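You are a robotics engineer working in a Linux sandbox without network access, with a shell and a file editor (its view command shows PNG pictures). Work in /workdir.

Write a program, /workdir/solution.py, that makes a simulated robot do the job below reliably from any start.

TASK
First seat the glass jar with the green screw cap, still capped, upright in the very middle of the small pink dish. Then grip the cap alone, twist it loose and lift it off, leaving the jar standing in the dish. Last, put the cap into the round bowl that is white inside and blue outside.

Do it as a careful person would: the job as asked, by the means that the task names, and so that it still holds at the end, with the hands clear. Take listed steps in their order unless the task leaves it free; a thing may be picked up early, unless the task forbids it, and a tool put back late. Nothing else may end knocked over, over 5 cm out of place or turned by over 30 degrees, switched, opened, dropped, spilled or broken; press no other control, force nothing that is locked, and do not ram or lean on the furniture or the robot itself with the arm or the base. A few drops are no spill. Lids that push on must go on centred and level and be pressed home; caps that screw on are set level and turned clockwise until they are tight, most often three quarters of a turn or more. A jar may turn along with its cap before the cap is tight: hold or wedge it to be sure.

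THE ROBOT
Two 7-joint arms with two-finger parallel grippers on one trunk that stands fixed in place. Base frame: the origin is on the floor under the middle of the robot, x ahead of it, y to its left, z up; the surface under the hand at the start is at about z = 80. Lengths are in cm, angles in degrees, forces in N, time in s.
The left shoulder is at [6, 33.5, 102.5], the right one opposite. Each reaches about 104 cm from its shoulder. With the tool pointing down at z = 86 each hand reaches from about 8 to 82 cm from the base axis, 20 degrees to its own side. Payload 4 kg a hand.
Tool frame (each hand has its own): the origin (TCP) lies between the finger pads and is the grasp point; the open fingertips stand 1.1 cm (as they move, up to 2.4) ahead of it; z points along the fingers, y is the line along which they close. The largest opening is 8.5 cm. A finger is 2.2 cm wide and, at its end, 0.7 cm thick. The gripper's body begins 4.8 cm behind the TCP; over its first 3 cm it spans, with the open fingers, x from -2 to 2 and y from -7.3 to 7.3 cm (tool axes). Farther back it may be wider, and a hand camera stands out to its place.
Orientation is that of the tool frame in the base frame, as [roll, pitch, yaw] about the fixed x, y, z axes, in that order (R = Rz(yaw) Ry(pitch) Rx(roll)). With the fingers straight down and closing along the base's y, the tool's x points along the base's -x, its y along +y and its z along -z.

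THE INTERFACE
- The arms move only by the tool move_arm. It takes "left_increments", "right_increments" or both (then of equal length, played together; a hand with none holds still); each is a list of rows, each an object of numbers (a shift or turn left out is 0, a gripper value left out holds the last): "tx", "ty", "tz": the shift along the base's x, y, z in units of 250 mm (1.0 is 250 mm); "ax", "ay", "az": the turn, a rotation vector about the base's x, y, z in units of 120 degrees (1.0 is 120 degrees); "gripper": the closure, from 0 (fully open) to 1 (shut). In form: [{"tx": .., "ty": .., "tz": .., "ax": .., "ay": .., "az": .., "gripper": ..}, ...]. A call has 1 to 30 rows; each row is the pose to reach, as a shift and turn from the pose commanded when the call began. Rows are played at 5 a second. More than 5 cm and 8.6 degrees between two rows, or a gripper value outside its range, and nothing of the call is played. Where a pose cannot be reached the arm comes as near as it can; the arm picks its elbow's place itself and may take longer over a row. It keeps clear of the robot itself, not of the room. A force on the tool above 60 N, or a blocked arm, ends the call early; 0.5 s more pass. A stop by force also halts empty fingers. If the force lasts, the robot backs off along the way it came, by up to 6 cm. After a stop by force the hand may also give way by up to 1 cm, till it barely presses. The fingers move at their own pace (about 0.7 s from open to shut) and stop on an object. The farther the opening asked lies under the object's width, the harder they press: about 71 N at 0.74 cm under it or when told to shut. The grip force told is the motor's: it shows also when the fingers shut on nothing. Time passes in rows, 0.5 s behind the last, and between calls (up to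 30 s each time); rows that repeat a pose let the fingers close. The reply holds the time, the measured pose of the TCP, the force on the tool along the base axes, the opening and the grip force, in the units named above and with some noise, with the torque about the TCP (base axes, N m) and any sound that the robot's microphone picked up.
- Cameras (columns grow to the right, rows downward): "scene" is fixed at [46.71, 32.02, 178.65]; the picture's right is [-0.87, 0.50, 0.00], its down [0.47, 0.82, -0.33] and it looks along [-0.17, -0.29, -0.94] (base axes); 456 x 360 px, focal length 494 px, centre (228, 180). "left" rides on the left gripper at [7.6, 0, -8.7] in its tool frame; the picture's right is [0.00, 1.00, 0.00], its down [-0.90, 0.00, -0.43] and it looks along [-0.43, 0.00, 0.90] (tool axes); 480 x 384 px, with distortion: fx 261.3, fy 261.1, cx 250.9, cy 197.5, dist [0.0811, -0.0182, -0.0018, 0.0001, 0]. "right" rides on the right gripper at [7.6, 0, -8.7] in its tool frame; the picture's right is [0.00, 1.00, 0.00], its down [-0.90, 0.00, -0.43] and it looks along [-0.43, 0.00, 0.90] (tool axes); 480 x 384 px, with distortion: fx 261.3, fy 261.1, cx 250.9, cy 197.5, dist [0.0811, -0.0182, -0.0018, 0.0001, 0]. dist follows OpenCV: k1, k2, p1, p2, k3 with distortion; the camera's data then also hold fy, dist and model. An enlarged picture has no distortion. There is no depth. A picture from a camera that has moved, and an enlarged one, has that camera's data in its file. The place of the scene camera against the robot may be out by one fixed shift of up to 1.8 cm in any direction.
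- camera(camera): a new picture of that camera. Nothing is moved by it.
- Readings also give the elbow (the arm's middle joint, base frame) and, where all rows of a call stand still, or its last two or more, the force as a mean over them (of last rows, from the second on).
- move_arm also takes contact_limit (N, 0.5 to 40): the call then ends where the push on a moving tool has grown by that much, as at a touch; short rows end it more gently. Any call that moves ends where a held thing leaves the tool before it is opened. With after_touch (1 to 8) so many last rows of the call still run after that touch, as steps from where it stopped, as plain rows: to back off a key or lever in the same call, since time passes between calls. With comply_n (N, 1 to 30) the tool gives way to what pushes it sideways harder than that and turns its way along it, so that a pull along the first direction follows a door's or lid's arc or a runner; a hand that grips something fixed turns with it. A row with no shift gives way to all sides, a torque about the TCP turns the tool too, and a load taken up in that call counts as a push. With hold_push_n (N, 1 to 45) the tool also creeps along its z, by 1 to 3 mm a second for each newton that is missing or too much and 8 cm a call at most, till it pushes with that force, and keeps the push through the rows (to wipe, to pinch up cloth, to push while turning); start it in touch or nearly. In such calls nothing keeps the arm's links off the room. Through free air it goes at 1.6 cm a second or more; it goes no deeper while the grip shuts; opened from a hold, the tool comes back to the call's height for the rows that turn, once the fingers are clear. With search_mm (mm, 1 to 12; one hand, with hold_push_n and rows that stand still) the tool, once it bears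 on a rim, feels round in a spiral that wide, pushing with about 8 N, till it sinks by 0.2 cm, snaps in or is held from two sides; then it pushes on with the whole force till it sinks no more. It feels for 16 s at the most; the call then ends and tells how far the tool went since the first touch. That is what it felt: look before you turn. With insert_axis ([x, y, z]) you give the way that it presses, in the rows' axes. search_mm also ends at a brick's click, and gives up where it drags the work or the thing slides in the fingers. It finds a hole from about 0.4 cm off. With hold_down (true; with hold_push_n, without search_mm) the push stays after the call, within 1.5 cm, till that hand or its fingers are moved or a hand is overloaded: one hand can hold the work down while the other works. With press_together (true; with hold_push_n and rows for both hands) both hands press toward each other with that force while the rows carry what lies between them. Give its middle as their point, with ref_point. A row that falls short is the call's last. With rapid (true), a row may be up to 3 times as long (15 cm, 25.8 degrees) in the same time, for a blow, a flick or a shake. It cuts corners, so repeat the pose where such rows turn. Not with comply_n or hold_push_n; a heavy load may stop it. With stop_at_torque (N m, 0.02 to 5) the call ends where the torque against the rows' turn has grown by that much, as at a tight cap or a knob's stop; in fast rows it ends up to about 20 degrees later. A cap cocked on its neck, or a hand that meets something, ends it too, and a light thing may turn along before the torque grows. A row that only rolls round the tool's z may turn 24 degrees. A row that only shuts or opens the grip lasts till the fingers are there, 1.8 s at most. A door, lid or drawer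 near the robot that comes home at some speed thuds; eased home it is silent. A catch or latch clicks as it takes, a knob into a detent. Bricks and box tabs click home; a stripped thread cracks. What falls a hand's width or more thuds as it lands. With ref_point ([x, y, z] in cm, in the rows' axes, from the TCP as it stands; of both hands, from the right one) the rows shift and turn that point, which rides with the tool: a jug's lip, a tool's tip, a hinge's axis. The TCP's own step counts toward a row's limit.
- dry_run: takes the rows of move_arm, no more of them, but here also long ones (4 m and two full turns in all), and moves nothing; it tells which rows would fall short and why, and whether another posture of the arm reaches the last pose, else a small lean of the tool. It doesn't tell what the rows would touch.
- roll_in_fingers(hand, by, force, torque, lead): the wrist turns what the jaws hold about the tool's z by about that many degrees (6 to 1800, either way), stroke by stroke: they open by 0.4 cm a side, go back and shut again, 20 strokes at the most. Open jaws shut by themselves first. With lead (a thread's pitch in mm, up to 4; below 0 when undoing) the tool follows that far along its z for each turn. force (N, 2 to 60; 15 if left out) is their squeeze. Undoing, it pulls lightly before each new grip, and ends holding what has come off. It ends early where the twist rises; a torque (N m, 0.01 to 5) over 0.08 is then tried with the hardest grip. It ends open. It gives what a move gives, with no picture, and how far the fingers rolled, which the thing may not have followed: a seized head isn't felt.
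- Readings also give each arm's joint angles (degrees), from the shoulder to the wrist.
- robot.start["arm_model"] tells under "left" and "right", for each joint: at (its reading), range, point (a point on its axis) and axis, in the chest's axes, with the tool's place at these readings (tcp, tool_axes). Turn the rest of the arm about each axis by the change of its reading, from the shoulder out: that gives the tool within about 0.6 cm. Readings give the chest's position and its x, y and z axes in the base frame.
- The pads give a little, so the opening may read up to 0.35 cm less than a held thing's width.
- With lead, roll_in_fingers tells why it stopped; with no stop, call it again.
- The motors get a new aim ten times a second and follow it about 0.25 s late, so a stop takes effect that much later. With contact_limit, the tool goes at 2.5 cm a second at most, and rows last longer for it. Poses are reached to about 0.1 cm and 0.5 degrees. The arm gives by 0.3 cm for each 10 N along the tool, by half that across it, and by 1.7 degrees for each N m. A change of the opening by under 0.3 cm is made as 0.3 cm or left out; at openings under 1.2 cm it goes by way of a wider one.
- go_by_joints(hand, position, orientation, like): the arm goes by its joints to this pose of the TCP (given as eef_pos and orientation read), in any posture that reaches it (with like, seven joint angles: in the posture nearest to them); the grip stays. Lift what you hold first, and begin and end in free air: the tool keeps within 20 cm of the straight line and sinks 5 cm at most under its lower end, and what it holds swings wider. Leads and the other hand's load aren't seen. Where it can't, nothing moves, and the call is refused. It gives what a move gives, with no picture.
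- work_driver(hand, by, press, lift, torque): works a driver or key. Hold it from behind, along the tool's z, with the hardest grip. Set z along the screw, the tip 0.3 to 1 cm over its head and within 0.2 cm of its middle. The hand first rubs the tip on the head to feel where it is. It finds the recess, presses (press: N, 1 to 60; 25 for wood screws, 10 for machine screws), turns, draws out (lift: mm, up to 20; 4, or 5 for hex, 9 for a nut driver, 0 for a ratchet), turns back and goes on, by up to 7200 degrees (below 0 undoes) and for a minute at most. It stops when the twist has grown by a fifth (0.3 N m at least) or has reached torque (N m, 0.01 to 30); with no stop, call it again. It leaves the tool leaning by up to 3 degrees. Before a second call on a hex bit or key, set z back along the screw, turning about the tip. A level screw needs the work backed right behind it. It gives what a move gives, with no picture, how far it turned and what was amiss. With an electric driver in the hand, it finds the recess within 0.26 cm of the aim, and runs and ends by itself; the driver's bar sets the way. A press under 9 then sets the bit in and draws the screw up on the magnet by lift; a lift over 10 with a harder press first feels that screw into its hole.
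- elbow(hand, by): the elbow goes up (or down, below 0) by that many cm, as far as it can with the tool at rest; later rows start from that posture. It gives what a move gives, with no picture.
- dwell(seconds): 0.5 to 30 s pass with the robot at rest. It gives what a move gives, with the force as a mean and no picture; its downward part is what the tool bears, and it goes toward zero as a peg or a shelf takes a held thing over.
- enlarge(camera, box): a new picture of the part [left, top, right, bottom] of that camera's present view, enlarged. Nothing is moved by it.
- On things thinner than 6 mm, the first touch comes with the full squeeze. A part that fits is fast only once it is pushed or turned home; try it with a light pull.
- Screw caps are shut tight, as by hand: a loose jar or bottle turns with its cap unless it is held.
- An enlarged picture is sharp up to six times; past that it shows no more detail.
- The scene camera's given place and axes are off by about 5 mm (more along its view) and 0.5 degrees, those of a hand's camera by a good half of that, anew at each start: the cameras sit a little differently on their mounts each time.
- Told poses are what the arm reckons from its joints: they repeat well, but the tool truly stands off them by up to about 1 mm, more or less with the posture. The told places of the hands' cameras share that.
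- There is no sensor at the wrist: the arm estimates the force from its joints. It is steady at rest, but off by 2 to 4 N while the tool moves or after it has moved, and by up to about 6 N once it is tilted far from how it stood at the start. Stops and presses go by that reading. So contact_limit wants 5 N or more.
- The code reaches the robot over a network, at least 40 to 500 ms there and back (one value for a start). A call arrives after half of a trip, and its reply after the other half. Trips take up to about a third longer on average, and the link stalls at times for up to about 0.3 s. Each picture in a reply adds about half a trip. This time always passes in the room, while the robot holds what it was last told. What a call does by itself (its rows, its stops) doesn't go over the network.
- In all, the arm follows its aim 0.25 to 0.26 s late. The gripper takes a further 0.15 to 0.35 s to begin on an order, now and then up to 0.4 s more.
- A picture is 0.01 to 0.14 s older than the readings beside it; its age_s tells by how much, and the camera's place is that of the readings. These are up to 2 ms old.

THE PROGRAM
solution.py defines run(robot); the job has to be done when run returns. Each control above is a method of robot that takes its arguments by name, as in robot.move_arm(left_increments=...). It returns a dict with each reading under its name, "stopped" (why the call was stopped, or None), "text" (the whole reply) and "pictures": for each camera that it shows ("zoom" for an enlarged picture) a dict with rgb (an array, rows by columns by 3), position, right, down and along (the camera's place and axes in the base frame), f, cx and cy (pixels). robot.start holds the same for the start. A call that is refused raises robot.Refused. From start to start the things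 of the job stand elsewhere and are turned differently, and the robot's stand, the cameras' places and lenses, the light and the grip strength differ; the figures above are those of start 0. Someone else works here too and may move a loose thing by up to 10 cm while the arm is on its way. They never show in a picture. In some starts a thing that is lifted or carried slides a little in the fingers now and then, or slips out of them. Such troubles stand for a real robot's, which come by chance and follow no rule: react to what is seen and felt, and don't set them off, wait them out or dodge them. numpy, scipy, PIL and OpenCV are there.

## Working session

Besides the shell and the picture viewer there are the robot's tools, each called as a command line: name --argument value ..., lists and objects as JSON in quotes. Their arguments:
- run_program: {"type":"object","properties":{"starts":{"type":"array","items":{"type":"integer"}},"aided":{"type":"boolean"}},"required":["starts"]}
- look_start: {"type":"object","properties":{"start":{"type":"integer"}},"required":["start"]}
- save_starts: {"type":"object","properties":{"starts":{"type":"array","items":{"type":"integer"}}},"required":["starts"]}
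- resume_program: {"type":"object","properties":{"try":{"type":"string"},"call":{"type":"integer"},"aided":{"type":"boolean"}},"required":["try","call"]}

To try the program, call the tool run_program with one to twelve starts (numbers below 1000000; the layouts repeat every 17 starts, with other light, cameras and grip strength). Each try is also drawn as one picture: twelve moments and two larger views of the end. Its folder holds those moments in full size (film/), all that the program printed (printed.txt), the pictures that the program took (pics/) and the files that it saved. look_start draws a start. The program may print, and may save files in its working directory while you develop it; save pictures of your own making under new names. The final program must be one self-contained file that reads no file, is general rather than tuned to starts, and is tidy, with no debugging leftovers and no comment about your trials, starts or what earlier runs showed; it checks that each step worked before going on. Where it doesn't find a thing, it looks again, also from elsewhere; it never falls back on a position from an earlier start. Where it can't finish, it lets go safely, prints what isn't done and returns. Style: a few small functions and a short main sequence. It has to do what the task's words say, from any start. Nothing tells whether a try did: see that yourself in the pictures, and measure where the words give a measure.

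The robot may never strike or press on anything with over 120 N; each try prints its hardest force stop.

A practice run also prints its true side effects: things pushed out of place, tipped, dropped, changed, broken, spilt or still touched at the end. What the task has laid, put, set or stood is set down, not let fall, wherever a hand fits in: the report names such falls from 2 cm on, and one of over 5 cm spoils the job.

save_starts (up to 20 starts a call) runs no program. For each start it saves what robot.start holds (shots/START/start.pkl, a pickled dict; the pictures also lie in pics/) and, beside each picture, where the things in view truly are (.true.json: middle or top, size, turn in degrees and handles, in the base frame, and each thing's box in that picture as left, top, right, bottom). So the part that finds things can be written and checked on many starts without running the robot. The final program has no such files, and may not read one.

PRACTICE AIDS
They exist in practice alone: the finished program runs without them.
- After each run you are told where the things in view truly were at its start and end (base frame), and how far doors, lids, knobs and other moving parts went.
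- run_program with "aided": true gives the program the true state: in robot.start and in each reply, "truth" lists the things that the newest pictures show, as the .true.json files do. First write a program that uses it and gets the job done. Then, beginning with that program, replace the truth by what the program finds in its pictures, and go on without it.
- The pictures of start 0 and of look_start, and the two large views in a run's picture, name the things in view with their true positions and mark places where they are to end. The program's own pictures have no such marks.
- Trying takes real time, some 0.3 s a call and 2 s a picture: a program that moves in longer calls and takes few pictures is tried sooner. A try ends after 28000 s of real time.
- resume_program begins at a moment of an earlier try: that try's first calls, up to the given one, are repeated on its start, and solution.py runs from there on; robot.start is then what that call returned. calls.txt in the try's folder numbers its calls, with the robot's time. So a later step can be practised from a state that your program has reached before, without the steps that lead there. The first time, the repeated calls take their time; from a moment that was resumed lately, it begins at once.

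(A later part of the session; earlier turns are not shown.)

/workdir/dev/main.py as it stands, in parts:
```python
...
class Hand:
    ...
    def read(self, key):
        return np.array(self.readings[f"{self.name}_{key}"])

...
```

```bash
cd /workdir; sed -n '/^UNSCREW/,$p' runs/020_start16/log.txt | cut -c1-250
```

```text
UNSCREW right [38.84 12.79 92.   98.   90.  ]
  #67 move r 5 t 141.8 [38.81, 12.83, 92.09] [-179.8, 0.0, 61.9] F [-1.3, -2.3, 0.2] Tz -0.02 w 7.72 q [60, 40, 11, 72, -8, 69, 13] e [20, -10, 134]  
  #68 move r 1 t 143.8 [38.8, 12.85, 92.13] [-179.6, 0.1, 62.0] F [-3.3, -1.9, 2.3] Tz 0.01 w 6.12 q [60, 40, 11, 72, -8, 69, 13] e [20, -10, 134]  
  #69 move r 16 t 147.6 [38.8, 12.82, 92.2] [-179.8, 0.0, 134.2] F [-1.1, 1.8, 2.0] Tz -0.14 w 6.08 q [50, 41, -8, 71, 6, 69, 76] e [24, -12, 134]  
  #70 move r 3 t 148.9 [38.84, 12.8, 92.33] [-179.8, -0.1, 134.2] F [0.5, 1.4, -8.0] Tz 0.05 w 6.08 q [50, 41, -8, 71, 6, 69, 76] e [24, -13, 134]  
  #71 move r 2 t 149.9 [38.83, 12.82, 92.21] [-179.8, -0.1, 134.1] F [-3.4, -3.1, -1.1] Tz 0.04 w 6.12 q [51, 40, -7, 71, 5, 69, 77] e [24, -12, 134]  
  #72 move r 1 t 151.2 [38.83, 12.82, 92.23] [-179.9, -0.1, 134.1] F [-0.7, -2.0, -1.0] Tz 0.01 w 7.63 q [51, 40, -7, 71, 5, 69, 77] e [24, -12, 134]  
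  #73 move r 9 t 153.6 [38.81, 12.74, 91.95] [-179.8, 0.1, 61.8] F [-0.8, -1.2, 0.6] Tz -0.01 w 7.63 q [59, 40, 9, 72, -7, 68, 12] e [20, -10, 134]  
  #74 move r 1 t 155.6 [38.8, 12.79, 92.05] [-179.7, 0.2, 61.9] F [-3.8, -2.1, 1.6] Tz -0.08 w 6.05 q [59, 40, 9, 72, -7, 69, 12] e [20, -10, 134]  
  #75 move r 9 t 158.0 [38.84, 12.81, 92.13] [179.7, 0.0, 134.0] F [-1.5, -2.1, 3.9] Tz -0.08 w 6.05 q [50, 40, -8, 72, 6, 68, 76] e [24, -13, 135]  
  #76 move r 3 t 159.3 [38.83, 12.77, 92.33] [179.8, -0.1, 133.8] F [-1.5, -1.0, -7.8] Tz -0.05 w 6.05 q [50, 40, -8, 72, 6, 68, 76] e [24, -13, 135]  
  #77 move r 2 t 160.3 [38.84, 12.81, 92.13] [179.6, -0.1, 133.9] F [-1.1, -2.8, -0.9] Tz -0.03 w 6.05 q [51, 40, -7, 72, 5, 68, 76] e [24, -12, 135]  
  #78 move r 1 t 161.6 [38.84, 12.82, 92.15] [179.8, 0.4, 133.9] F [0.0, -2.2, 1.1] Tz -0.11 w 7.72 q [51, 40, -6, 71, 5, 68, 76] e [24, -12, 135]  
  #79 move r 9 t 164.0 [38.84, 12.77, 92.12] [-179.8, -0.3, 62.0] F [-1.4, -0.9, 0.9] Tz -0.05 w 7.72 q [59, 40, 9, 72, -7, 68, 13] e [20, -10, 135]  
  #80 move r 1 t 166.0 [38.79, 12.78, 92.17] [-179.5, -0.4, 62.1] F [-2.7, 1.4, 2.9] Tz -0.14 w 6.05 q [59, 40, 9, 72, -7, 68, 13] e [20, -10, 135]  
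  #81 move r 9 t 168.4 [38.83, 12.75, 92.25] [179.8, -0.5, 133.8] F [-1.8, -0.4, 3.1] Tz -0.03 w 6.05 q [50, 40, -8, 72, 5, 68, 76] e [24, -13, 135]  
  #82 move r 3 t 169.7 [38.8, 12.73, 92.36] [179.9, -0.4, 133.7] F [0.2, 0.0, -8.6] Tz -0.06 w 6.05 q [50, 40, -8, 72, 5, 68, 76] e [24, -13, 135]  
  #83 move r 2 t 170.7 [38.86, 12.8, 92.24] [179.9, -0.5, 133.7] F [-2.0, -1.0, -1.6] Tz -0.14 w 6.05 q [50, 40, -8, 71, 5, 68, 76] e [24, -13, 135]  
  #84 move r 1 t 172.0 [38.9, 12.75, 92.26] [-179.7, -0.3, 134.1] F [-0.4, -0.8, 0.3] Tz 0.08 w 7.69 q [50, 41, -8, 71, 5, 69, 76] e [24, -12, 135]  
  #85 move r 9 t 174.4 [38.77, 12.87, 92.1] [179.8, -0.2, 61.8] F [0.2, -1.4, 0.5] Tz -0.03 w 7.69 q [60, 40, 10, 72, -6, 68, 12] e [20, -10, 135]  
  #86 move r 1 t 176.4 [38.77, 12.82, 92.14] [179.9, -0.2, 61.9] F [-0.1, -1.3, 0.2] Tz -0.02 w 6.08 q [60, 40, 10, 72, -7, 68, 12] e [20, -10, 135]  
  #87 move r 9 t 178.8 [38.82, 12.82, 92.21] [179.5, -0.2, 134.0] F [-0.9, -0.2, 2.5] Tz -0.06 w 6.08 q [50, 40, -8, 72, 5, 68, 76] e [24, -13, 135]  
  #88 move r 3 t 180.1 [38.8, 12.77, 92.68] [179.7, 0.0, 133.8] F [-0.7, -1.5, -1.5] Tz -0.09 w 6.08 q [50, 40, -8, 71, 5, 69, 76] e [24, -13, 135]  
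  #89 move r 8 t 182.3 [38.78, 12.76, 95.78] [179.6, 0.0, 133.8] F [0.0, -0.5, -1.1] Tz -0.05 w 5.99 q [50, 38, -8, 68, 5, 73, 76] e [23, -13, 136]  
  #90 move r 6 t 184.2 [38.81, 12.77, 95.8] [179.9, -0.1, 97.8] F [-1.3, -0.8, 0.6] Tz 0.05 w 5.99 q [55, 38, 2, 68, -1, 74, 44] e [21, -12, 136]  
RELEASE_JAR left [38.84 12.79 91.5   0.  ]
  #91 move l 1 t 185.6 [38.82, 13.26, 86.05] [179.2, -69.8, -81.3] F [2.4, 0.3, -0.1] Tz -0.45 w 8.51 q [2, 56, 26, 134, 95, -90, 8] e [41, 33, 126]  
  #92 move l 9 t 188.1 [37.71, 20.76, 88.64] [-178.8, -70.1, -83.0] F [1.9, -0.3, 0.0] Tz -0.47 w 8.51 q [-8, 52, 32, 131, 109, -94, 8] e [39, 38, 128]  
  #93 move l 5 t 189.9 [36.94, 26.25, 106.79] [179.9, -69.9, -82.1] F [1.0, -0.5, -2.0] Tz -0.15 w 8.51 q [-8, 24, 42, 121, 124, -107, -23] e [24, 36, 141]  
  #94 move l 20 t 194.8 [51.1, 51.9, 130.72] [172.5, -88.9, 27.2] F [0.0, 2.3, -0.1] Tz -0.23 w 8.51 q [-15, -16, 10, 128, 12, -21, -9] e [-5, 31, 143]  
  #95 move l 1 t 195.6 [49.5, 53.72, 132.05] [5.3, -89.8, -160.4] F [0.0, 1.6, 0.5] Tz -0.02 w 8.51 q [-24, -17, 2, 127, 3, -20, -2] e [-5, 28, 143]  
  #96 go_b l 0 t 202.3 [24.18, 41.95, 115.98] [179.8, -0.3, 25.1] F [0.2, -0.3, 1.5] Tz 0.04 w 8.51 q [-23, -15, 2, 98, 0, 97, 0] e [-4, 29, 143]  
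  #97 move l 1 t 203.2 [24.11, 41.96, 116.0] [-179.7, 0.2, 25.1] F [-1.2, -0.5, 1.3] Tz -0.07 w 8.51 q [-23, -15, 2, 98, 1, 97, 0] e [-4, 29, 143]  
PUT_CAP_IN_BOWL right [38.84 12.79 91.5   0.  ]
  #98 elbo r 0 t 204.1 [38.81, 12.78, 95.78] [179.9, -0.1, 98.0] F [-0.8, -1.1, 1.4] Tz 0.01 w 5.99 q [55, 38, 1, 68, -1, 74, 44] e [21, -12, 136]  
SEARCH right bowl 86.8
  #99 cam right TRUE jar [38.9, 12.9, 85.8] y-7.0 t0 | lid [38.9, 12.8, 94.7] y-108.0 t0 | dish [38.7, 12.9, 80.9] y-6.0 t0
     find bowl 86.8 -> None
  #100 cam scene TRUE jar [38.9, 12.9, 85.8] y-7.0 t0 | lid [38.9, 12.8, 94.7] y-108.0 t0 | dish [38.7, 12.9, 80.9] y-6.0 t0
     find bowl 86.8 -> None
  #101 move r 4 t 206.1 [38.77, 12.76, 103.03] [179.9, -0.1, 98.0] F [-0.2, -2.8, -0.5] Tz -0.01 w 5.99 q [55, 36, 1, 58, -1, 85, 44] e [21, -13, 136]  
  #102 move r 15 t 209.7 [30.03, 5.02, 111.95] [-179.6, 0.0, 179.9] F [0.0, -0.4, -2.0] Tz -0.01 w 5.99 q [47, 20, -17, 69, 6, 92, 117] e [16, -23, 142]  
  #103 cam right TRUE jar [38.9, 12.9, 85.8] y-7.0 t0 | lid [30.1, 5.0, 110.9] y-26.0 t1 | dish [38.7, 12.9, 80.9] y-6.0 t0
     find bowl 86.8 -> None
  #104 move r 4 t 211.4 [42.02, -4.99, 111.97] [179.6, 0.1, 179.9] F [-2.2, 0.4, -0.7] Tz 0.05 w 5.99 q [29, 20, -14, 69, 4, 91, 138] e [19, -27, 142]  
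  #105 cam right TRUE jar [38.9, 12.9, 85.8] y-7.0 t0 | lid [42.1, -5.0, 110.9] y-26.0 t0 | bowl [59.3, -7.5, 83.4] y-150.0 t0 | dish [38.7, 12.9, 80.9] y-6.0 t0
     find bowl 86.8 -> None
  #106 move r 7 t 214.0 [41.84, 16.56, 111.91] [-179.9, 0.0, -179.7] F [-0.7, -1.8, 2.0] Tz 0.0 w 5.99 q [54, 53, 0, 8, 0, 119, 126] e [26, -6, 128]  ['right hand out of reach, approached as far as the arm can: row 7 (row 7: joint 6 at its end (1 is 
!! SETBACK in search the right hand fell short of its goal
!! SETBACK in put_cap_in_bowl the right hand fell short of its goal
PUT_CAP_IN_BOWL right [38.84 12.79 91.5   0.  ]
  #107 elbo r 0 t 214.9 [41.87, 16.51, 111.95] [-179.9, 0.0, -179.7] F [-0.8, -1.9, 2.0] Tz -0.02 w 5.99 q [54, 53, 0, 8, 0, 119, 126] e [26, -6, 128]  
SEARCH right bowl 86.8
  #108 cam right TRUE jar [38.9, 12.9, 85.8] y-7.0 t0 | lid [41.9, 16.5, 110.9] y-26.0 t1 | dish [38.7, 12.9, 80.9] y-6.0 t0
     find bowl 86.8 -> None
  #109 cam scene TRUE jar [38.9, 12.9, 85.8] y-7.0 t0 | lid [41.9, 16.5, 110.9] y-26.0 t1 | dish [38.7, 12.9, 80.9] y-6.0 t0
     find bowl 86.8 -> None
  #110 move r 5 t 217.6 [29.99, 4.95, 111.98] [179.7, 0.1, 179.8] F [-0.3, -1.6, 0.5] Tz -0.03 w 5.99 q [55, 18, -3, 71, 1, 91, 121] e [14, -22, 142]  
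  #111 cam right TRUE jar [38.9, 12.9, 85.8] y-7.0 t0 | lid [30.1, 5.0, 110.9] y-26.0 t0 | dish [38.7, 12.9, 80.9] y-6.0 t0
     find bowl 86.8 -> None
  #112 move r 4 t 219.5 [42.07, -5.01, 111.99] [-179.9, -0.1, -180.0] F [-2.0, -0.3, -0.7] Tz 0.02 w 5.99 q [38, 20, 0, 68, 0, 92, 142] e [18, -25, 142]  
  #113 cam right TRUE jar [38.9, 12.9, 85.8] y-7.0 t0 | lid [42.1, -5.0, 110.9] y-26.0 t1 | bowl [59.3, -7.5, 83.4] y-150.0 t0 | dish [38.7, 12.9, 80.9] y-6.0 t0
     find bowl 86.8 -> None
  #114 move r 7 t 222.1 [41.93, 16.59, 111.97] [-180.0, 0.2, 180.0] F [-1.3, -2.1, 2.7] Tz -0.01 w 5.99 q [54, 53, 0, 8, 0, 119, 126] e [26, -6, 128]  ['right hand out of reach, approached as far as the arm can: row 7 (row 7: joint 6 at its end (1 is
!! SETBACK in search the right hand fell short of its goal
!! SETBACK in put_cap_in_bowl the right hand fell short of its goal
PUT_CAP_IN_BOWL right [38.84 12.79 91.5   0.  ]
  #115 elbo r 0 t 223.0 [41.94, 16.56, 111.99] [-180.0, 0.2, 180.0] F [-1.3, -2.1, 2.7] Tz -0.01 w 5.99 q [54, 53, 0, 8, 0, 119, 126] e [26, -6, 128]  
SEARCH right bowl 86.8
  #116 cam right TRUE jar [38.9, 12.9, 85.8] y-7.0 t0 | lid [42.0, 16.5, 110.9] y-26.0 t1 | dish [38.7, 12.9, 80.9] y-6.0 t0
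     find bowl 86.8 -> None
  #117 cam scene TRUE jar [38.9, 12.9, 85.8] y-7.0 t0 | lid [42.0, 16.5, 110.9] y-26.0 t1 | dish [38.7, 12.9, 80.9] y-6.0 t0
     find bowl 86.8 -> None
  #118 move r 5 t 226.2 [30.03, 5.01, 111.95] [-180.0, 0.1, -179.9] F [-0.2, -0.2, -0.5] Tz 0.06 w 5.96 q [56, 19, -3, 70, 1, 91, 122] e [14, -22, 142]  
  #119 cam right TRUE jar [38.9, 12.9, 85.8] y-7.0 t0 | lid [30.1, 5.0, 111.2] y-26.0 t1 | dish [38.7, 12.9, 80.9] y-6.0 t0
     find bowl 86.8 -> None
  #120 move r 4 t 228.7 [41.93, -5.0, 112.0] [179.9, 0.1, -179.9] F [-0.8, -1.4, -0.4] Tz 0.05 w 5.96 q [38, 20, 0, 69, 0, 91, 142] e [17, -25, 142]  
  #121 cam right TRUE jar [38.9, 12.9, 85.8] y-7.0 t0 | lid [42.0, -5.0, 111.2] y-26.0 t1 | bowl [59.3, -7.5, 83.4] y-150.0 t0 | dish [38.7, 12.9, 80.9] y-6.0 t0
     find bowl 86.8 -> None
  #122 move r 7 t 231.3 [41.98, 16.53, 111.97] [179.9, 0.1, -179.9] F [-1.3, -1.9, 0.0] Tz 0.0 w 5.96 q [54, 53, 0, 9, 0, 118, 126] e [26, -6, 128]  ['right hand out of reach, approached as far as the arm can: row 7 (row 7: joint 6 at its end (1 is a
!! SETBACK in search the right hand fell short of its goal
!! SETBACK in put_cap_in_bowl the right hand fell short of its goal
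PUT_CAP_IN_BOWL right [38.84 12.79 91.5   0.  ]
  #123 elbo r 0 t 232.3 [41.97, 16.55, 111.96] [179.9, 0.1, -179.9] F [-1.5, -1.8, -0.2] Tz -0.03 w 5.96 q [54, 53, 0, 9, 0, 118, 126] e [26, -6, 128]  
SEARCH right bowl 86.8
  #124 cam right TRUE jar [38.9, 12.9, 85.8] y-7.0 t0 | lid [42.0, 16.5, 111.1] y-26.0 t1 | dish [38.7, 12.9, 80.9] y-6.0 t0
     find bowl 86.8 -> None
  #125 cam scene TRUE jar [38.9, 12.9, 85.8] y-7.0 t0 | lid [42.0, 16.5, 111.1] y-26.0 t1 | dish [38.7, 12.9, 80.9] y-6.0 t0
     find bowl 86.8 -> None
  #126 move r 5 t 234.9 [29.93, 4.94, 112.04] [180.0, -0.1, 179.6] F [-0.6, -0.2, 0.1] Tz 0.05 w 5.96 q [55, 19, -3, 70, 1, 91, 121] e [14, -22, 142]  
  #127 cam right TRUE jar [38.9, 12.9, 85.8] y-7.0 t0 | lid [30.0, 5.0, 111.2] y-26.0 t0 | dish [38.7, 12.9, 80.9] y-6.0 t0
     find bowl 86.8 -> None
  #128 move r 4 t 236.6 [42.08, -4.97, 111.88] [179.9, -0.2, -179.9] F [-1.2, -0.2, -0.4] Tz -0.07 w 5.96 q [37, 20, 0, 69, 0, 92, 142] e [18, -25, 142]  
  #129 cam right TRUE jar [38.9, 12.9, 85.8] y-7.0 t0 | lid [42.2, -5.0, 111.1] y-26.0 t1 | bowl [59.3, -7.5, 83.4] y-150.0 t0 | dish [38.7, 12.9, 80.9] y-6.0 t0
     find bowl 86.8 -> None
  #130 move r 7 t 239.3 [41.9, 16.69, 111.98] [179.9, 0.2, 180.0] F [0.3, -0.1, 0.7] Tz 0.04 w 5.96 q [54, 53, 0, 8, 0, 119, 126] e [26, -6, 128]  ['right hand out of reach, approached as far as the arm can: row 7 (row 7: joint 6 at its end (1 is at 
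!! SETBACK in search the right hand fell short of its goal
!! SETBACK in put_cap_in_bowl the right hand fell short of its goal
  #131 move l 1 t 240.2 [24.11, 41.96, 116.0] [-179.7, 0.2, 25.1] F [-1.8, -1.0, -0.3] Tz 0.04 w 8.51 q [-23, -15, 2, 98, 1, 97, 0] e [-4, 29, 143]  
  #132 move r 20 t 244.8 [41.93, 16.63, 105.03] [179.9, 0.2, 180.0] F [-1.4, -0.1, -0.1] Tz -0.01 w 5.96 q [54, 46, -1, 37, 1, 97, 126] e [24, -9, 132]  
  #133 move r 20 t 249.5 [41.92, 16.72, 98.05] [179.9, 0.2, 180.0] F [-0.4, -2.3, 1.9] Tz 0.06 w 5.96 q [53, 46, -2, 50, 2, 84, 125] e [24, -9, 132]  
  #134 move r 20 t 253.7 [41.84, 16.69, 93.15] [-179.9, 0.4, 179.9] F [-0.9, -0.1, 0.6] Tz 0.0 w 5.96 q [53, 47, -3, 57, 3, 77, 124] e [25, -9, 131] stopped in row 18 (right hand): the force on the tool changed by as much as was asked; the commanded 
  #135 move r 1 t 255.1 [41.84, 16.69, 93.14] [-179.9, 0.4, -180.0] F [-1.0, -0.3, -0.1] Tz 0.01 w 7.24 q [53, 47, -3, 57, 3, 77, 124] e [25, -9, 131]  
  #136 move r 5 t 256.8 [41.85, 16.67, 103.05] [180.0, 0.5, -180.0] F [-1.4, -1.5, -1.4] Tz -0.02 w 7.24 q [53, 45, -4, 42, 3, 93, 124] e [24, -10, 132]  
  #137 move r 1 t 258.0 [41.85, 16.67, 103.05] [180.0, 0.5, -180.0] F [-1.5, -1.6, -1.1] Tz -0.03 w 8.51 q [53, 45, -4, 42, 3, 93, 124] e [24, -10, 132]  
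```

```bash
cd /workdir; cat dev/pic.py; python3 dev/pic.py 020_start16 105 white 020_start16 100 white
```

```text
"""pic.py RUN call colour [RUN call colour ...] -> overlay of the picture taken in that call"""
from ev import *
import cv2
a=sys.argv[1:]; ims=[]
for k in range(0,len(a),3):
    c=[c for c in cams('/workdir/runs/'+a[k]) if c['n']==int(a[k+1])][0]; print(c['pic'],c['w'],c['true'])
    ims.append(ov.overlay(ov.load(c['pic'],c['w']),a[k+2]))
cv2.imwrite('/workdir/dev/a.png',cv2.resize(np.vstack(ims),None,fx=.75,fy=.75,interpolation=cv2.INTER_AREA))
/workdir/runs/020_start16/pics/131_right.png 5.99 {'jar': array([38.9, 12.9, 85.8]), 'lid': array([ 42.1,  -5. , 110.9]), 'bowl': array([59.3, -7.5, 83.4]), 'dish': array([38.7, 12.9, 80.9])}
/workdir/runs/020_start16/pics/126_scene.png 8.5 {'jar': array([38.9, 12.9, 85.8]), 'lid': array([38.9, 12.8, 94.7]), 'dish': array([38.7, 12.9, 80.9])}
```

View /workdir/dev/a.png

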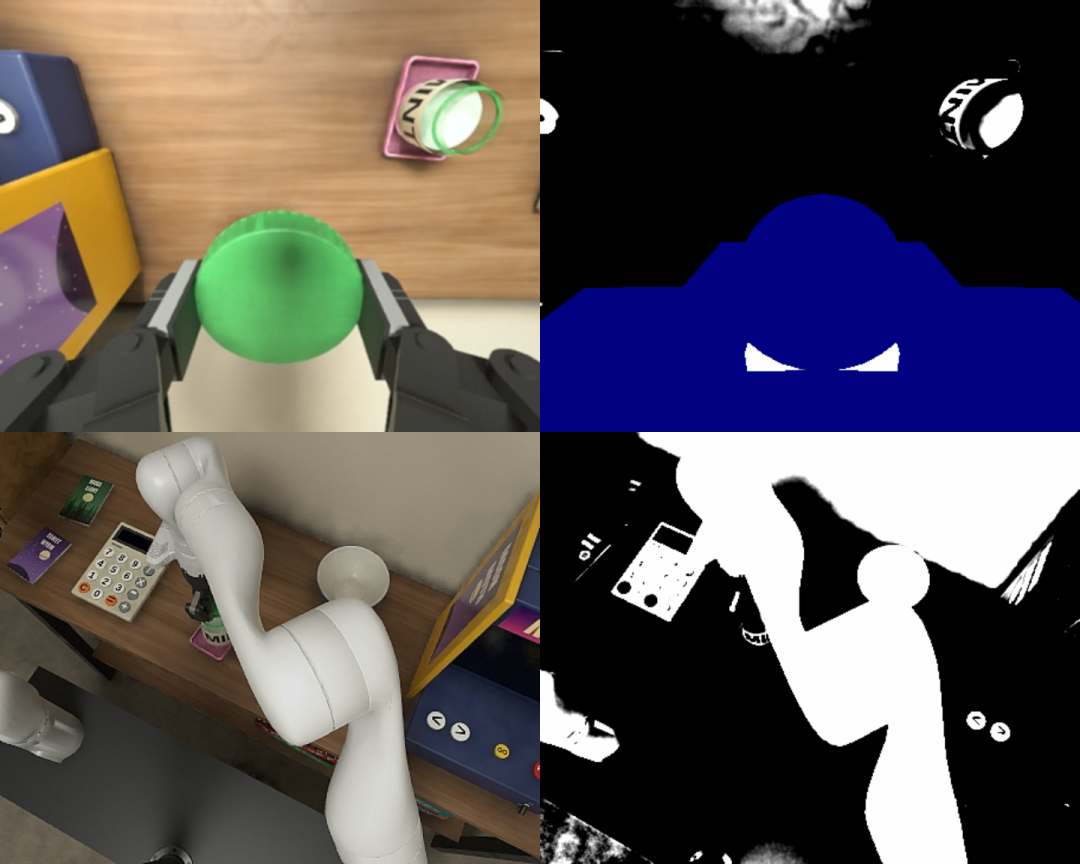

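```bash
cd /workdir; sed -n '/^GRIP_CAP/,/^HOLD_JAR/p' runs/020_start15/log.txt | cut -c1-215 | sed 's/ q \[.*e \[[^]]*\]//' | head -80
```

```text
GRIP_CAP left [45.24  0.37 91.1  -0.  ]
  #30 cam left TRUE jar [45.3, 0.3, 85.4] y174.0 t0 | lid [45.3, 0.3, 90.4] y174.0 t0 | bowl [41.9, -16.7, 83.4] y102.0 t0 | dish [48.6, 21.0, 80.9] y53.0 t0
     find cap 91.1 -> [45.34  0.38 91.1   0.  ]
  #31 move l 1 t 62.5 [45.32, 0.36, 103.03] [180.0, -0.1, 179.9] F [-0.6, -0.2, -0.8] Tz -0.03 w 8.5  
  #32 move l 2 t 65.6 [45.35, 0.43, 97.09] [180.0, -0.1, 179.9] F [-1.5, -1.5, 0.8] Tz 0.1 w 8.5  
  #33 cam left TRUE jar [45.3, 0.3, 85.4] y174.0 t0 | lid [45.3, 0.3, 90.4] y174.0 t0 | bowl [41.9, -16.7, 83.4] y102.0 t0 | dish [48.6, 21.0, 80.9] y53.0 t0
     find cap 91.1 -> [45.29  0.4  91.1   0.  ]
  #34 move l 1 t 66.7 [45.36, 0.42, 97.12] [180.0, -0.1, 179.9] F [-1.7, -1.6, 0.5] Tz 0.09 w 8.5  
  #35 move l 2 t 69.7 [45.19, 0.4, 91.33] [-179.6, 0.0, 179.5] F [2.0, -0.6, 0.0] Tz 0.06 w 8.5  
  #36 cam left TRUE jar [45.3, 0.3, 85.4] y174.0 t0 | lid [45.3, 0.3, 90.4] y174.0 t0 | bowl [41.9, -16.7, 83.4] y102.0 t0 | dish [48.6, 21.0, 80.9] y53.0 t0
     find cap 91.1 -> [45.25  0.41 91.1   0.  ]
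  #37 move l 1 t 72.0 [45.21, 0.42, 91.41] [-179.6, 0.0, 179.5] F [1.8, -1.3, 0.0] Tz 0.07 w 6.09  
CENTRE_OVER_DISH left [48.65 21.09 81.8  53.42] [ 42.01 -16.86  86.8   -0.  ]
CARRY left [  48.65   21.09   94.7  -126.58   90.  ] [ 42.01 -16.86  86.8   -0.  ]
  #38 move l 4 t 73.5 [45.2, 0.36, 94.66] [179.9, -0.1, 179.5] F [-0.3, 0.2, -4.6] Tz 0.1 w 6.09  
  #39 move l 20 t 76.0 [46.31, 6.95, 94.74] [179.7, 0.2, -163.3] F [-0.6, -1.1, -1.9] Tz 0.09 w 1.05 stopped in row 9 (left hand): the held thing left the tool; the c
!! SETBACK in carry stopped in row 9 (left hand): the held thing left the tool; the commanded pose is now the measured one
!! SETBACK in centre_over_dish stopped in row 9 (left hand): the held thing left the tool; the commanded pose is now the measured one
!! SETBACK in seat_jar stopped in row 9 (left hand): the held thing left the tool; the commanded pose is now the measured one
SEAT_JAR left
  #40 move l 1 t 77.7 [46.31, 6.96, 94.71] [179.7, 0.2, -163.3] F [-0.5, -0.9, -1.9] Tz 0.03 w 7.21  
  #41 move l 5 t 79.4 [46.3, 6.95, 103.05] [-179.8, 0.1, -163.3] F [-0.7, 1.1, -3.0] Tz 0.15 w 7.21  
  #42 move l 1 t 80.7 [46.3, 6.96, 103.05] [-179.8, 0.1, -163.3] F [-0.8, 0.9, -2.6] Tz 0.15 w 8.5  
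  #43 move l 7 t 82.8 [30.0, 4.99, 112.04] [-179.9, 0.1, -180.0] F [2.2, 0.4, -2.8] Tz 0.01 w 8.5  
SEARCH left cap 91.1
  #44 cam left TRUE jar [46.2, 4.9, 85.4] y-173.0 t0 | lid [46.2, 4.9, 90.4] y-173.0 t0 | bowl [41.9, -16.7, 83.4] y102.0 t0 | dish [48.6, 21.0, 80.9] y53.0 t0
     find cap 91.1 -> [46.07  4.95 91.1   0.  ]
SEARCH left dish 81.8
  #45 cam left TRUE jar [46.2, 4.9, 85.4] y-173.0 t0 | lid [46.2, 4.9, 90.4] y-173.0 t0 | bowl [41.9, -16.7, 83.4] y102.0 t0 | dish [48.6, 21.0, 80.9] y53.0 t0
     find dish 81.8 -> [48.56 20.9  81.8  53.58]
SEARCH left bowl 86.8
  #46 cam left TRUE jar [46.2, 4.9, 85.4] y-173.0 t0 | lid [46.2, 4.9, 90.4] y-173.0 t0 | bowl [41.9, -16.7, 83.4] y102.0 t0 | dish [48.6, 21.0, 80.9] y53.0 t0
     find bowl 86.8 -> [ 42.05 -16.91  86.8   -0.  ]
  #47 move l 14 t 87.8 [48.63, 20.95, 102.88] [179.7, 0.1, -126.6] F [-0.4, -1.2, 0.1] Tz 0.06 w 8.5  
  #48 cam left TRUE jar [46.2, 4.9, 85.4] y-173.0 t0 | lid [46.2, 4.9, 90.4] y-173.0 t0 | dish [48.6, 21.0, 80.9] y53.0 t0
     find dish 81.8 -> [48.66 21.08 81.8  53.43]
  #49 move l 12 t 91.5 [46.03, 4.92, 103.06] [179.9, -0.2, -179.9] F [0.8, 1.4, -0.4] Tz 0.11 w 8.5  
GRIP_CAP left [46.07  4.95 91.1   0.  ]
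  #50 cam left TRUE jar [46.2, 4.9, 85.4] y-173.0 t0 | lid [46.2, 4.9, 90.4] y-173.0 t0 | dish [48.6, 21.0, 80.9] y53.0 t0 | bowl [41.9, -16.7, 83.4] y102.0 t0
     find cap 91.1 -> [46.15  4.96 91.1  -0.  ]
  #51 move l 1 t 92.7 [46.15, 4.91, 103.07] [179.9, -0.2, -179.8] F [0.9, 0.9, 0.2] Tz 0.05 w 8.5  
  #52 move l 2 t 95.8 [46.11, 5.01, 97.08] [-179.6, -0.1, -179.8] F [-0.2, -1.3, -0.6] Tz 0.14 w 8.5  
  #53 cam left TRUE jar [46.2, 4.9, 85.4] y-173.0 t0 | lid [46.2, 4.9, 90.4] y-173.0 t0 | dish [48.6, 21.0, 80.9] y53.0 t0 | bowl [41.9, -16.7, 83.4] y102.0 t0
     find cap 91.1 -> [46.13  5.01 91.1   0.  ]
  #54 move l 1 t 97.0 [46.11, 5.02, 97.07] [179.9, -0.2, -179.8] F [-0.2, -0.4, -0.6] Tz 0.11 w 8.5  
  #55 move l 2 t 99.9 [46.19, 5.0, 91.37] [179.9, -0.2, 179.7] F [0.0, -0.7, 0.8] Tz -0.01 w 8.5  
  #56 cam left TRUE jar [46.2, 4.9, 85.4] y-173.0 t0 | lid [46.2, 4.9, 90.4] y-173.0 t0 | dish [48.6, 21.0, 80.9] y53.0 t0 | bowl [41.9, -16.7, 83.4] y102.0 t0
     find cap 91.1 -> [46.12  5.04 91.1   0.  ]
  #57 move l 1 t 102.4 [46.19, 5.02, 91.4] [179.9, -0.2, 179.7] F [-0.4, -0.5, 0.8] Tz 0.04 w 6.09  
CENTRE_OVER_DISH left [48.66 21.08 81.8  53.43] [ 42.05 -16.91  86.8   -0.  ]
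CARRY left [  48.66   21.08   94.7  -126.57   90.  ] [ 42.05 -16.91  86.8   -0.  ]
  #58 move l 4 t 103.9 [46.2, 5.04, 94.71] [179.8, -0.2, 179.7] F [-0.9, 0.1, -4.3] Tz 0.11 w 6.09  
  #59 move l 20 t 108.6 [48.27, 18.94, 94.66] [-179.7, -0.2, -133.4] F [0.5, -1.9, -5.4] Tz 0.04 w 6.09  
  #60 move l 3 t 109.9 [48.68, 21.1, 94.73] [180.0, 0.0, -126.7] F [-1.1, -1.3, -3.8] Tz 0.22 w 6.09  
  #61 cam left TRUE jar [48.7, 21.0, 88.7] y-119.0 t0 | lid [48.7, 21.0, 93.7] y-119.0 t0 | dish [48.6, 21.0, 80.9] y53.0 t0
     find cap 94.43 -> [48.61 21.   94.45 -0.  ]
     find dish 81.8 -> [48.6  21.1  81.8  53.66]
LOWER_INTO_DISH left [  48.66   21.21   91.78 -126.7    90.  ] [48.6  21.1  81.8  53.66]
  #62 move l 1 t 111.2 [48.67, 21.18, 93.74] [179.9, 0.1, -126.8] F [0.0, -0.9, -2.8] Tz 0.05 w 6.09  
  #63 move l 9 t 113.7 [48.75, 21.18, 91.78] [179.9, 0.0, -126.8] F [0.7, 0.5, -2.2] Tz -0.01 w 6.09 stopped in row 9 (left hand): the force on the tool changed by as mu
  #64 move l 1 t 115.0 [48.7, 21.16, 91.8] [179.9, 0.1, -126.8] F [0.7, 0.1, -0.9] Tz -0.04 w 8.5  
  #65 move l 3 t 116.2 [48.68, 21.2, 97.03] [180.0, 0.1, -126.8] F [1.0, -1.1, -2.0] Tz 0.1 w 8.5  
  #66 cam left TRUE jar [48.8, 21.1, 85.8] y-119.0 t0 | lid [48.8, 21.1, 90.8] y-119.0 t0 | dish [48.6, 21.0, 80.9] y53.0 t0
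     find cap 91.5 -> [48.7  21.16 91.58 -0.  ]
     find dish 81.8 -> [48.66 21.03 81.8  52.92]
  #67 move l 15 t 120.4 [30.01, 5.01, 112.02] [-179.8, 0.3, -179.7] F [0.1, 1.5, -0.5] Tz 0.02 w 8.5  
SEARCH left bowl 86.8
  #68 cam left TRUE jar [48.8, 21.1, 85.8] y-119.0 t0 | lid [48.8, 21.1, 90.8] y-119.0 t0 | bowl [41.9, -16.7, 83.4] y102.0 t0 | dish [48.6, 21.0, 80.9] y53.0 t0
     find bowl 86.8 -> [ 42.03 -16.92  86.8   -0.  ]
  #69 move l 20 t 125.4 [24.45, 23.03, 113.96] [-179.9, -0.2, -80.0] F [-2.0, -2.0, -1.1] Tz 0.05 w 8.5  
  #70 move l 19 t 129.9 [24.19, 41.95, 116.01] [180.0, 0.1, 24.9] F [-0.2, -1.5, -1.3] Tz 0.03 w 8.5  
  #71 go_b l 0 t 130.8 [24.15, 41.97, 116.0] [180.0, 0.1, 24.8] F [-0.5, -1.8, -1.3] Tz 0.06 w 8.5  
  #72 move l 1 t 131.7 [24.15, 41.97, 116.0] [180.0, 0.1, 25.3] F [-0.5, -2.9, -0.5] Tz 0.06 w 8.5  
  #73 move r 15 t 135.4 [17.43, -17.02, 115.97] [-179.9, 0.0, 55.1] F [-0.8, 0.3, -0.4] Tz 0.14 w 8.5  
  #74 go_b r 0 t 142.1 [33.55, 5.83, 131.98] [-162.0, -89.8, 37.0] F [0.5, 2.5, -3.7] Tz 0.16 w 8.5  
HOLD_JAR right [48.7  21.16 91.5   0.  ] 44
```

```bash
cd /workdir; cat > dev/moved.py <<'E'
import sys,re,glob,numpy as np
for run in sorted(sum([glob.glob('/workdir/runs/'+a+'*') for a in sys.argv[1:]],[])):
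    try: L=open(run+'/log.txt').read().split('\n')
    except FileNotFoundError: continue
    last={};ph='';phs=[]
    for l in L:
        if re.match('[A-Z_]+ ',l): ph=l.split()[0]; phs.append(ph)
        m=re.match(r'  #(\d+) cam (\w+) TRUE (.*)',l)
        if m:
            for t in re.finditer(r'(\w+) (\[.*?\]) y(\S+) t(\S+)',m[3]):
                p=np.array(eval(t[2]))
                if t[1] in('dish','bowl') or (t[1]=='jar' and p[2]<85.6 and last.get('jar',(0,[0,0,0]))[1][2]<85.6):
                    if t[1] in last and np.linalg.norm(p[:2]-last[t[1]][1][:2])>0.8: print(run[-11:],t[1],last[t[1]][0],last[t[1]][2],last[t[1]][1],'->',m[1],ph,p)
                last[t[1]]=(m[1],p,ph)
E
python3 dev/moved.py 01 02
```

```text
/019_start9 dish 42 CARRY [54.1 21.3 80.9] -> 47 LOWER_INTO_DISH [57.2 21.5 80.9]
020_start15 jar 36 GRIP_CAP [45.3  0.3 85.4] -> 44 SEARCH [46.2  4.9 85.4]
```

```bash
cd /workdir; sed -n '/^CENTRE_OVER/,/^SEARCH/p' runs/019_start9/log.txt | cut -c1-215 | sed 's/ q \[.*e \[[^]]*\]//' | head -30; cat runs/019_start9/calls.txt | sed -n 38,48p | cut -c1-200; ls runs/019_start9
```

```text
CENTRE_OVER_DISH left [54.04 21.38 81.8  90.37] [ 44.08 -13.87  86.8    0.  ]
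CARRY left [ 54.04  21.38  94.7  -89.63  90.  ] [ 44.08 -13.87  86.8    0.  ]
  #39 move l 4 t 84.5 [49.56, 2.29, 94.67] [-179.7, 0.0, -179.9] F [-0.5, -0.1, -5.1] Tz -0.1 w 5.99  
  #40 move l 20 t 89.4 [52.15, 13.22, 94.68] [180.0, -0.1, -128.3] F [-0.4, 0.9, -3.4] Tz -0.09 w 5.99  
  #41 move l 15 t 93.2 [54.04, 21.39, 94.67] [-179.9, -0.2, -89.7] F [0.7, 0.1, -4.6] Tz 0.06 w 5.99  
  #42 cam left TRUE jar [54.1, 21.3, 88.7] y64.0 t1 | lid [54.0, 21.3, 93.7] y64.0 t1 | dish [54.1, 21.3, 80.9] y-90.0 t0
     find cap 94.37 -> [53.99 21.27 94.53 -0.  ]
     find dish 81.8 -> [54.06 21.29 81.8  90.66]
LOWER_INTO_DISH left [ 54.11  21.4   91.64 -89.7   90.  ] [54.06 21.29 81.8  90.66]
  #43 move l 2 t 95.2 [54.1, 21.39, 93.57] [-179.9, -0.1, -89.7] F [0.5, -0.1, -4.1] Tz 0.09 w 5.99  
  #44 move l 9 t 97.8 [54.16, 21.39, 91.81] [179.6, 0.2, -89.7] F [0.2, 1.2, -3.2] Tz -0.03 w 5.99 stopped in row 9 (left hand): the force on the tool changed by as much
  #45 move l 1 t 99.6 [54.15, 21.39, 91.86] [179.8, 0.2, -89.7] F [1.0, 0.9, 0.4] Tz -0.08 w 8.51  
  #46 move l 3 t 101.1 [54.07, 21.38, 96.99] [180.0, 0.2, -89.7] F [0.6, -0.9, -1.5] Tz -0.03 w 8.51  
  #47 cam left TRUE jar [57.3, 21.8, 85.8] y63.0 t0 | lid [57.3, 21.8, 90.8] y63.0 t0 | dish [57.2, 21.5, 80.9] y-91.0 t0
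     find cap 91.5 -> [57.17 21.8  91.59 -0.  ]
     find dish 81.8 -> [57.13 21.51 81.8  90.12]
  #48 move l 20 t 106.6 [31.18, 5.81, 111.21] [-179.9, 0.0, -175.7] F [-0.6, 0.3, -0.9] Tz -0.04 w 8.51  
  #49 move l 1 t 107.7 [29.99, 4.95, 112.03] [180.0, -0.1, 179.9] F [0.1, -0.2, -1.2] Tz -0.09 w 8.51  
SEARCH left bowl 86.8
38 82.8 s move_arm
39 84.5 s move_arm
40 89.4 s move_arm
41 93.2 s move_arm
42 93.6 s camera
43 95.2 s move_arm
44 97.8 s move_arm
45 99.6 s move_arm
46 101.1 s move_arm
47 101.4 s camera
48 106.6 s move_arm
calls.txt
film
film.png
log.txt
pics
printed.txt
solution.py
```

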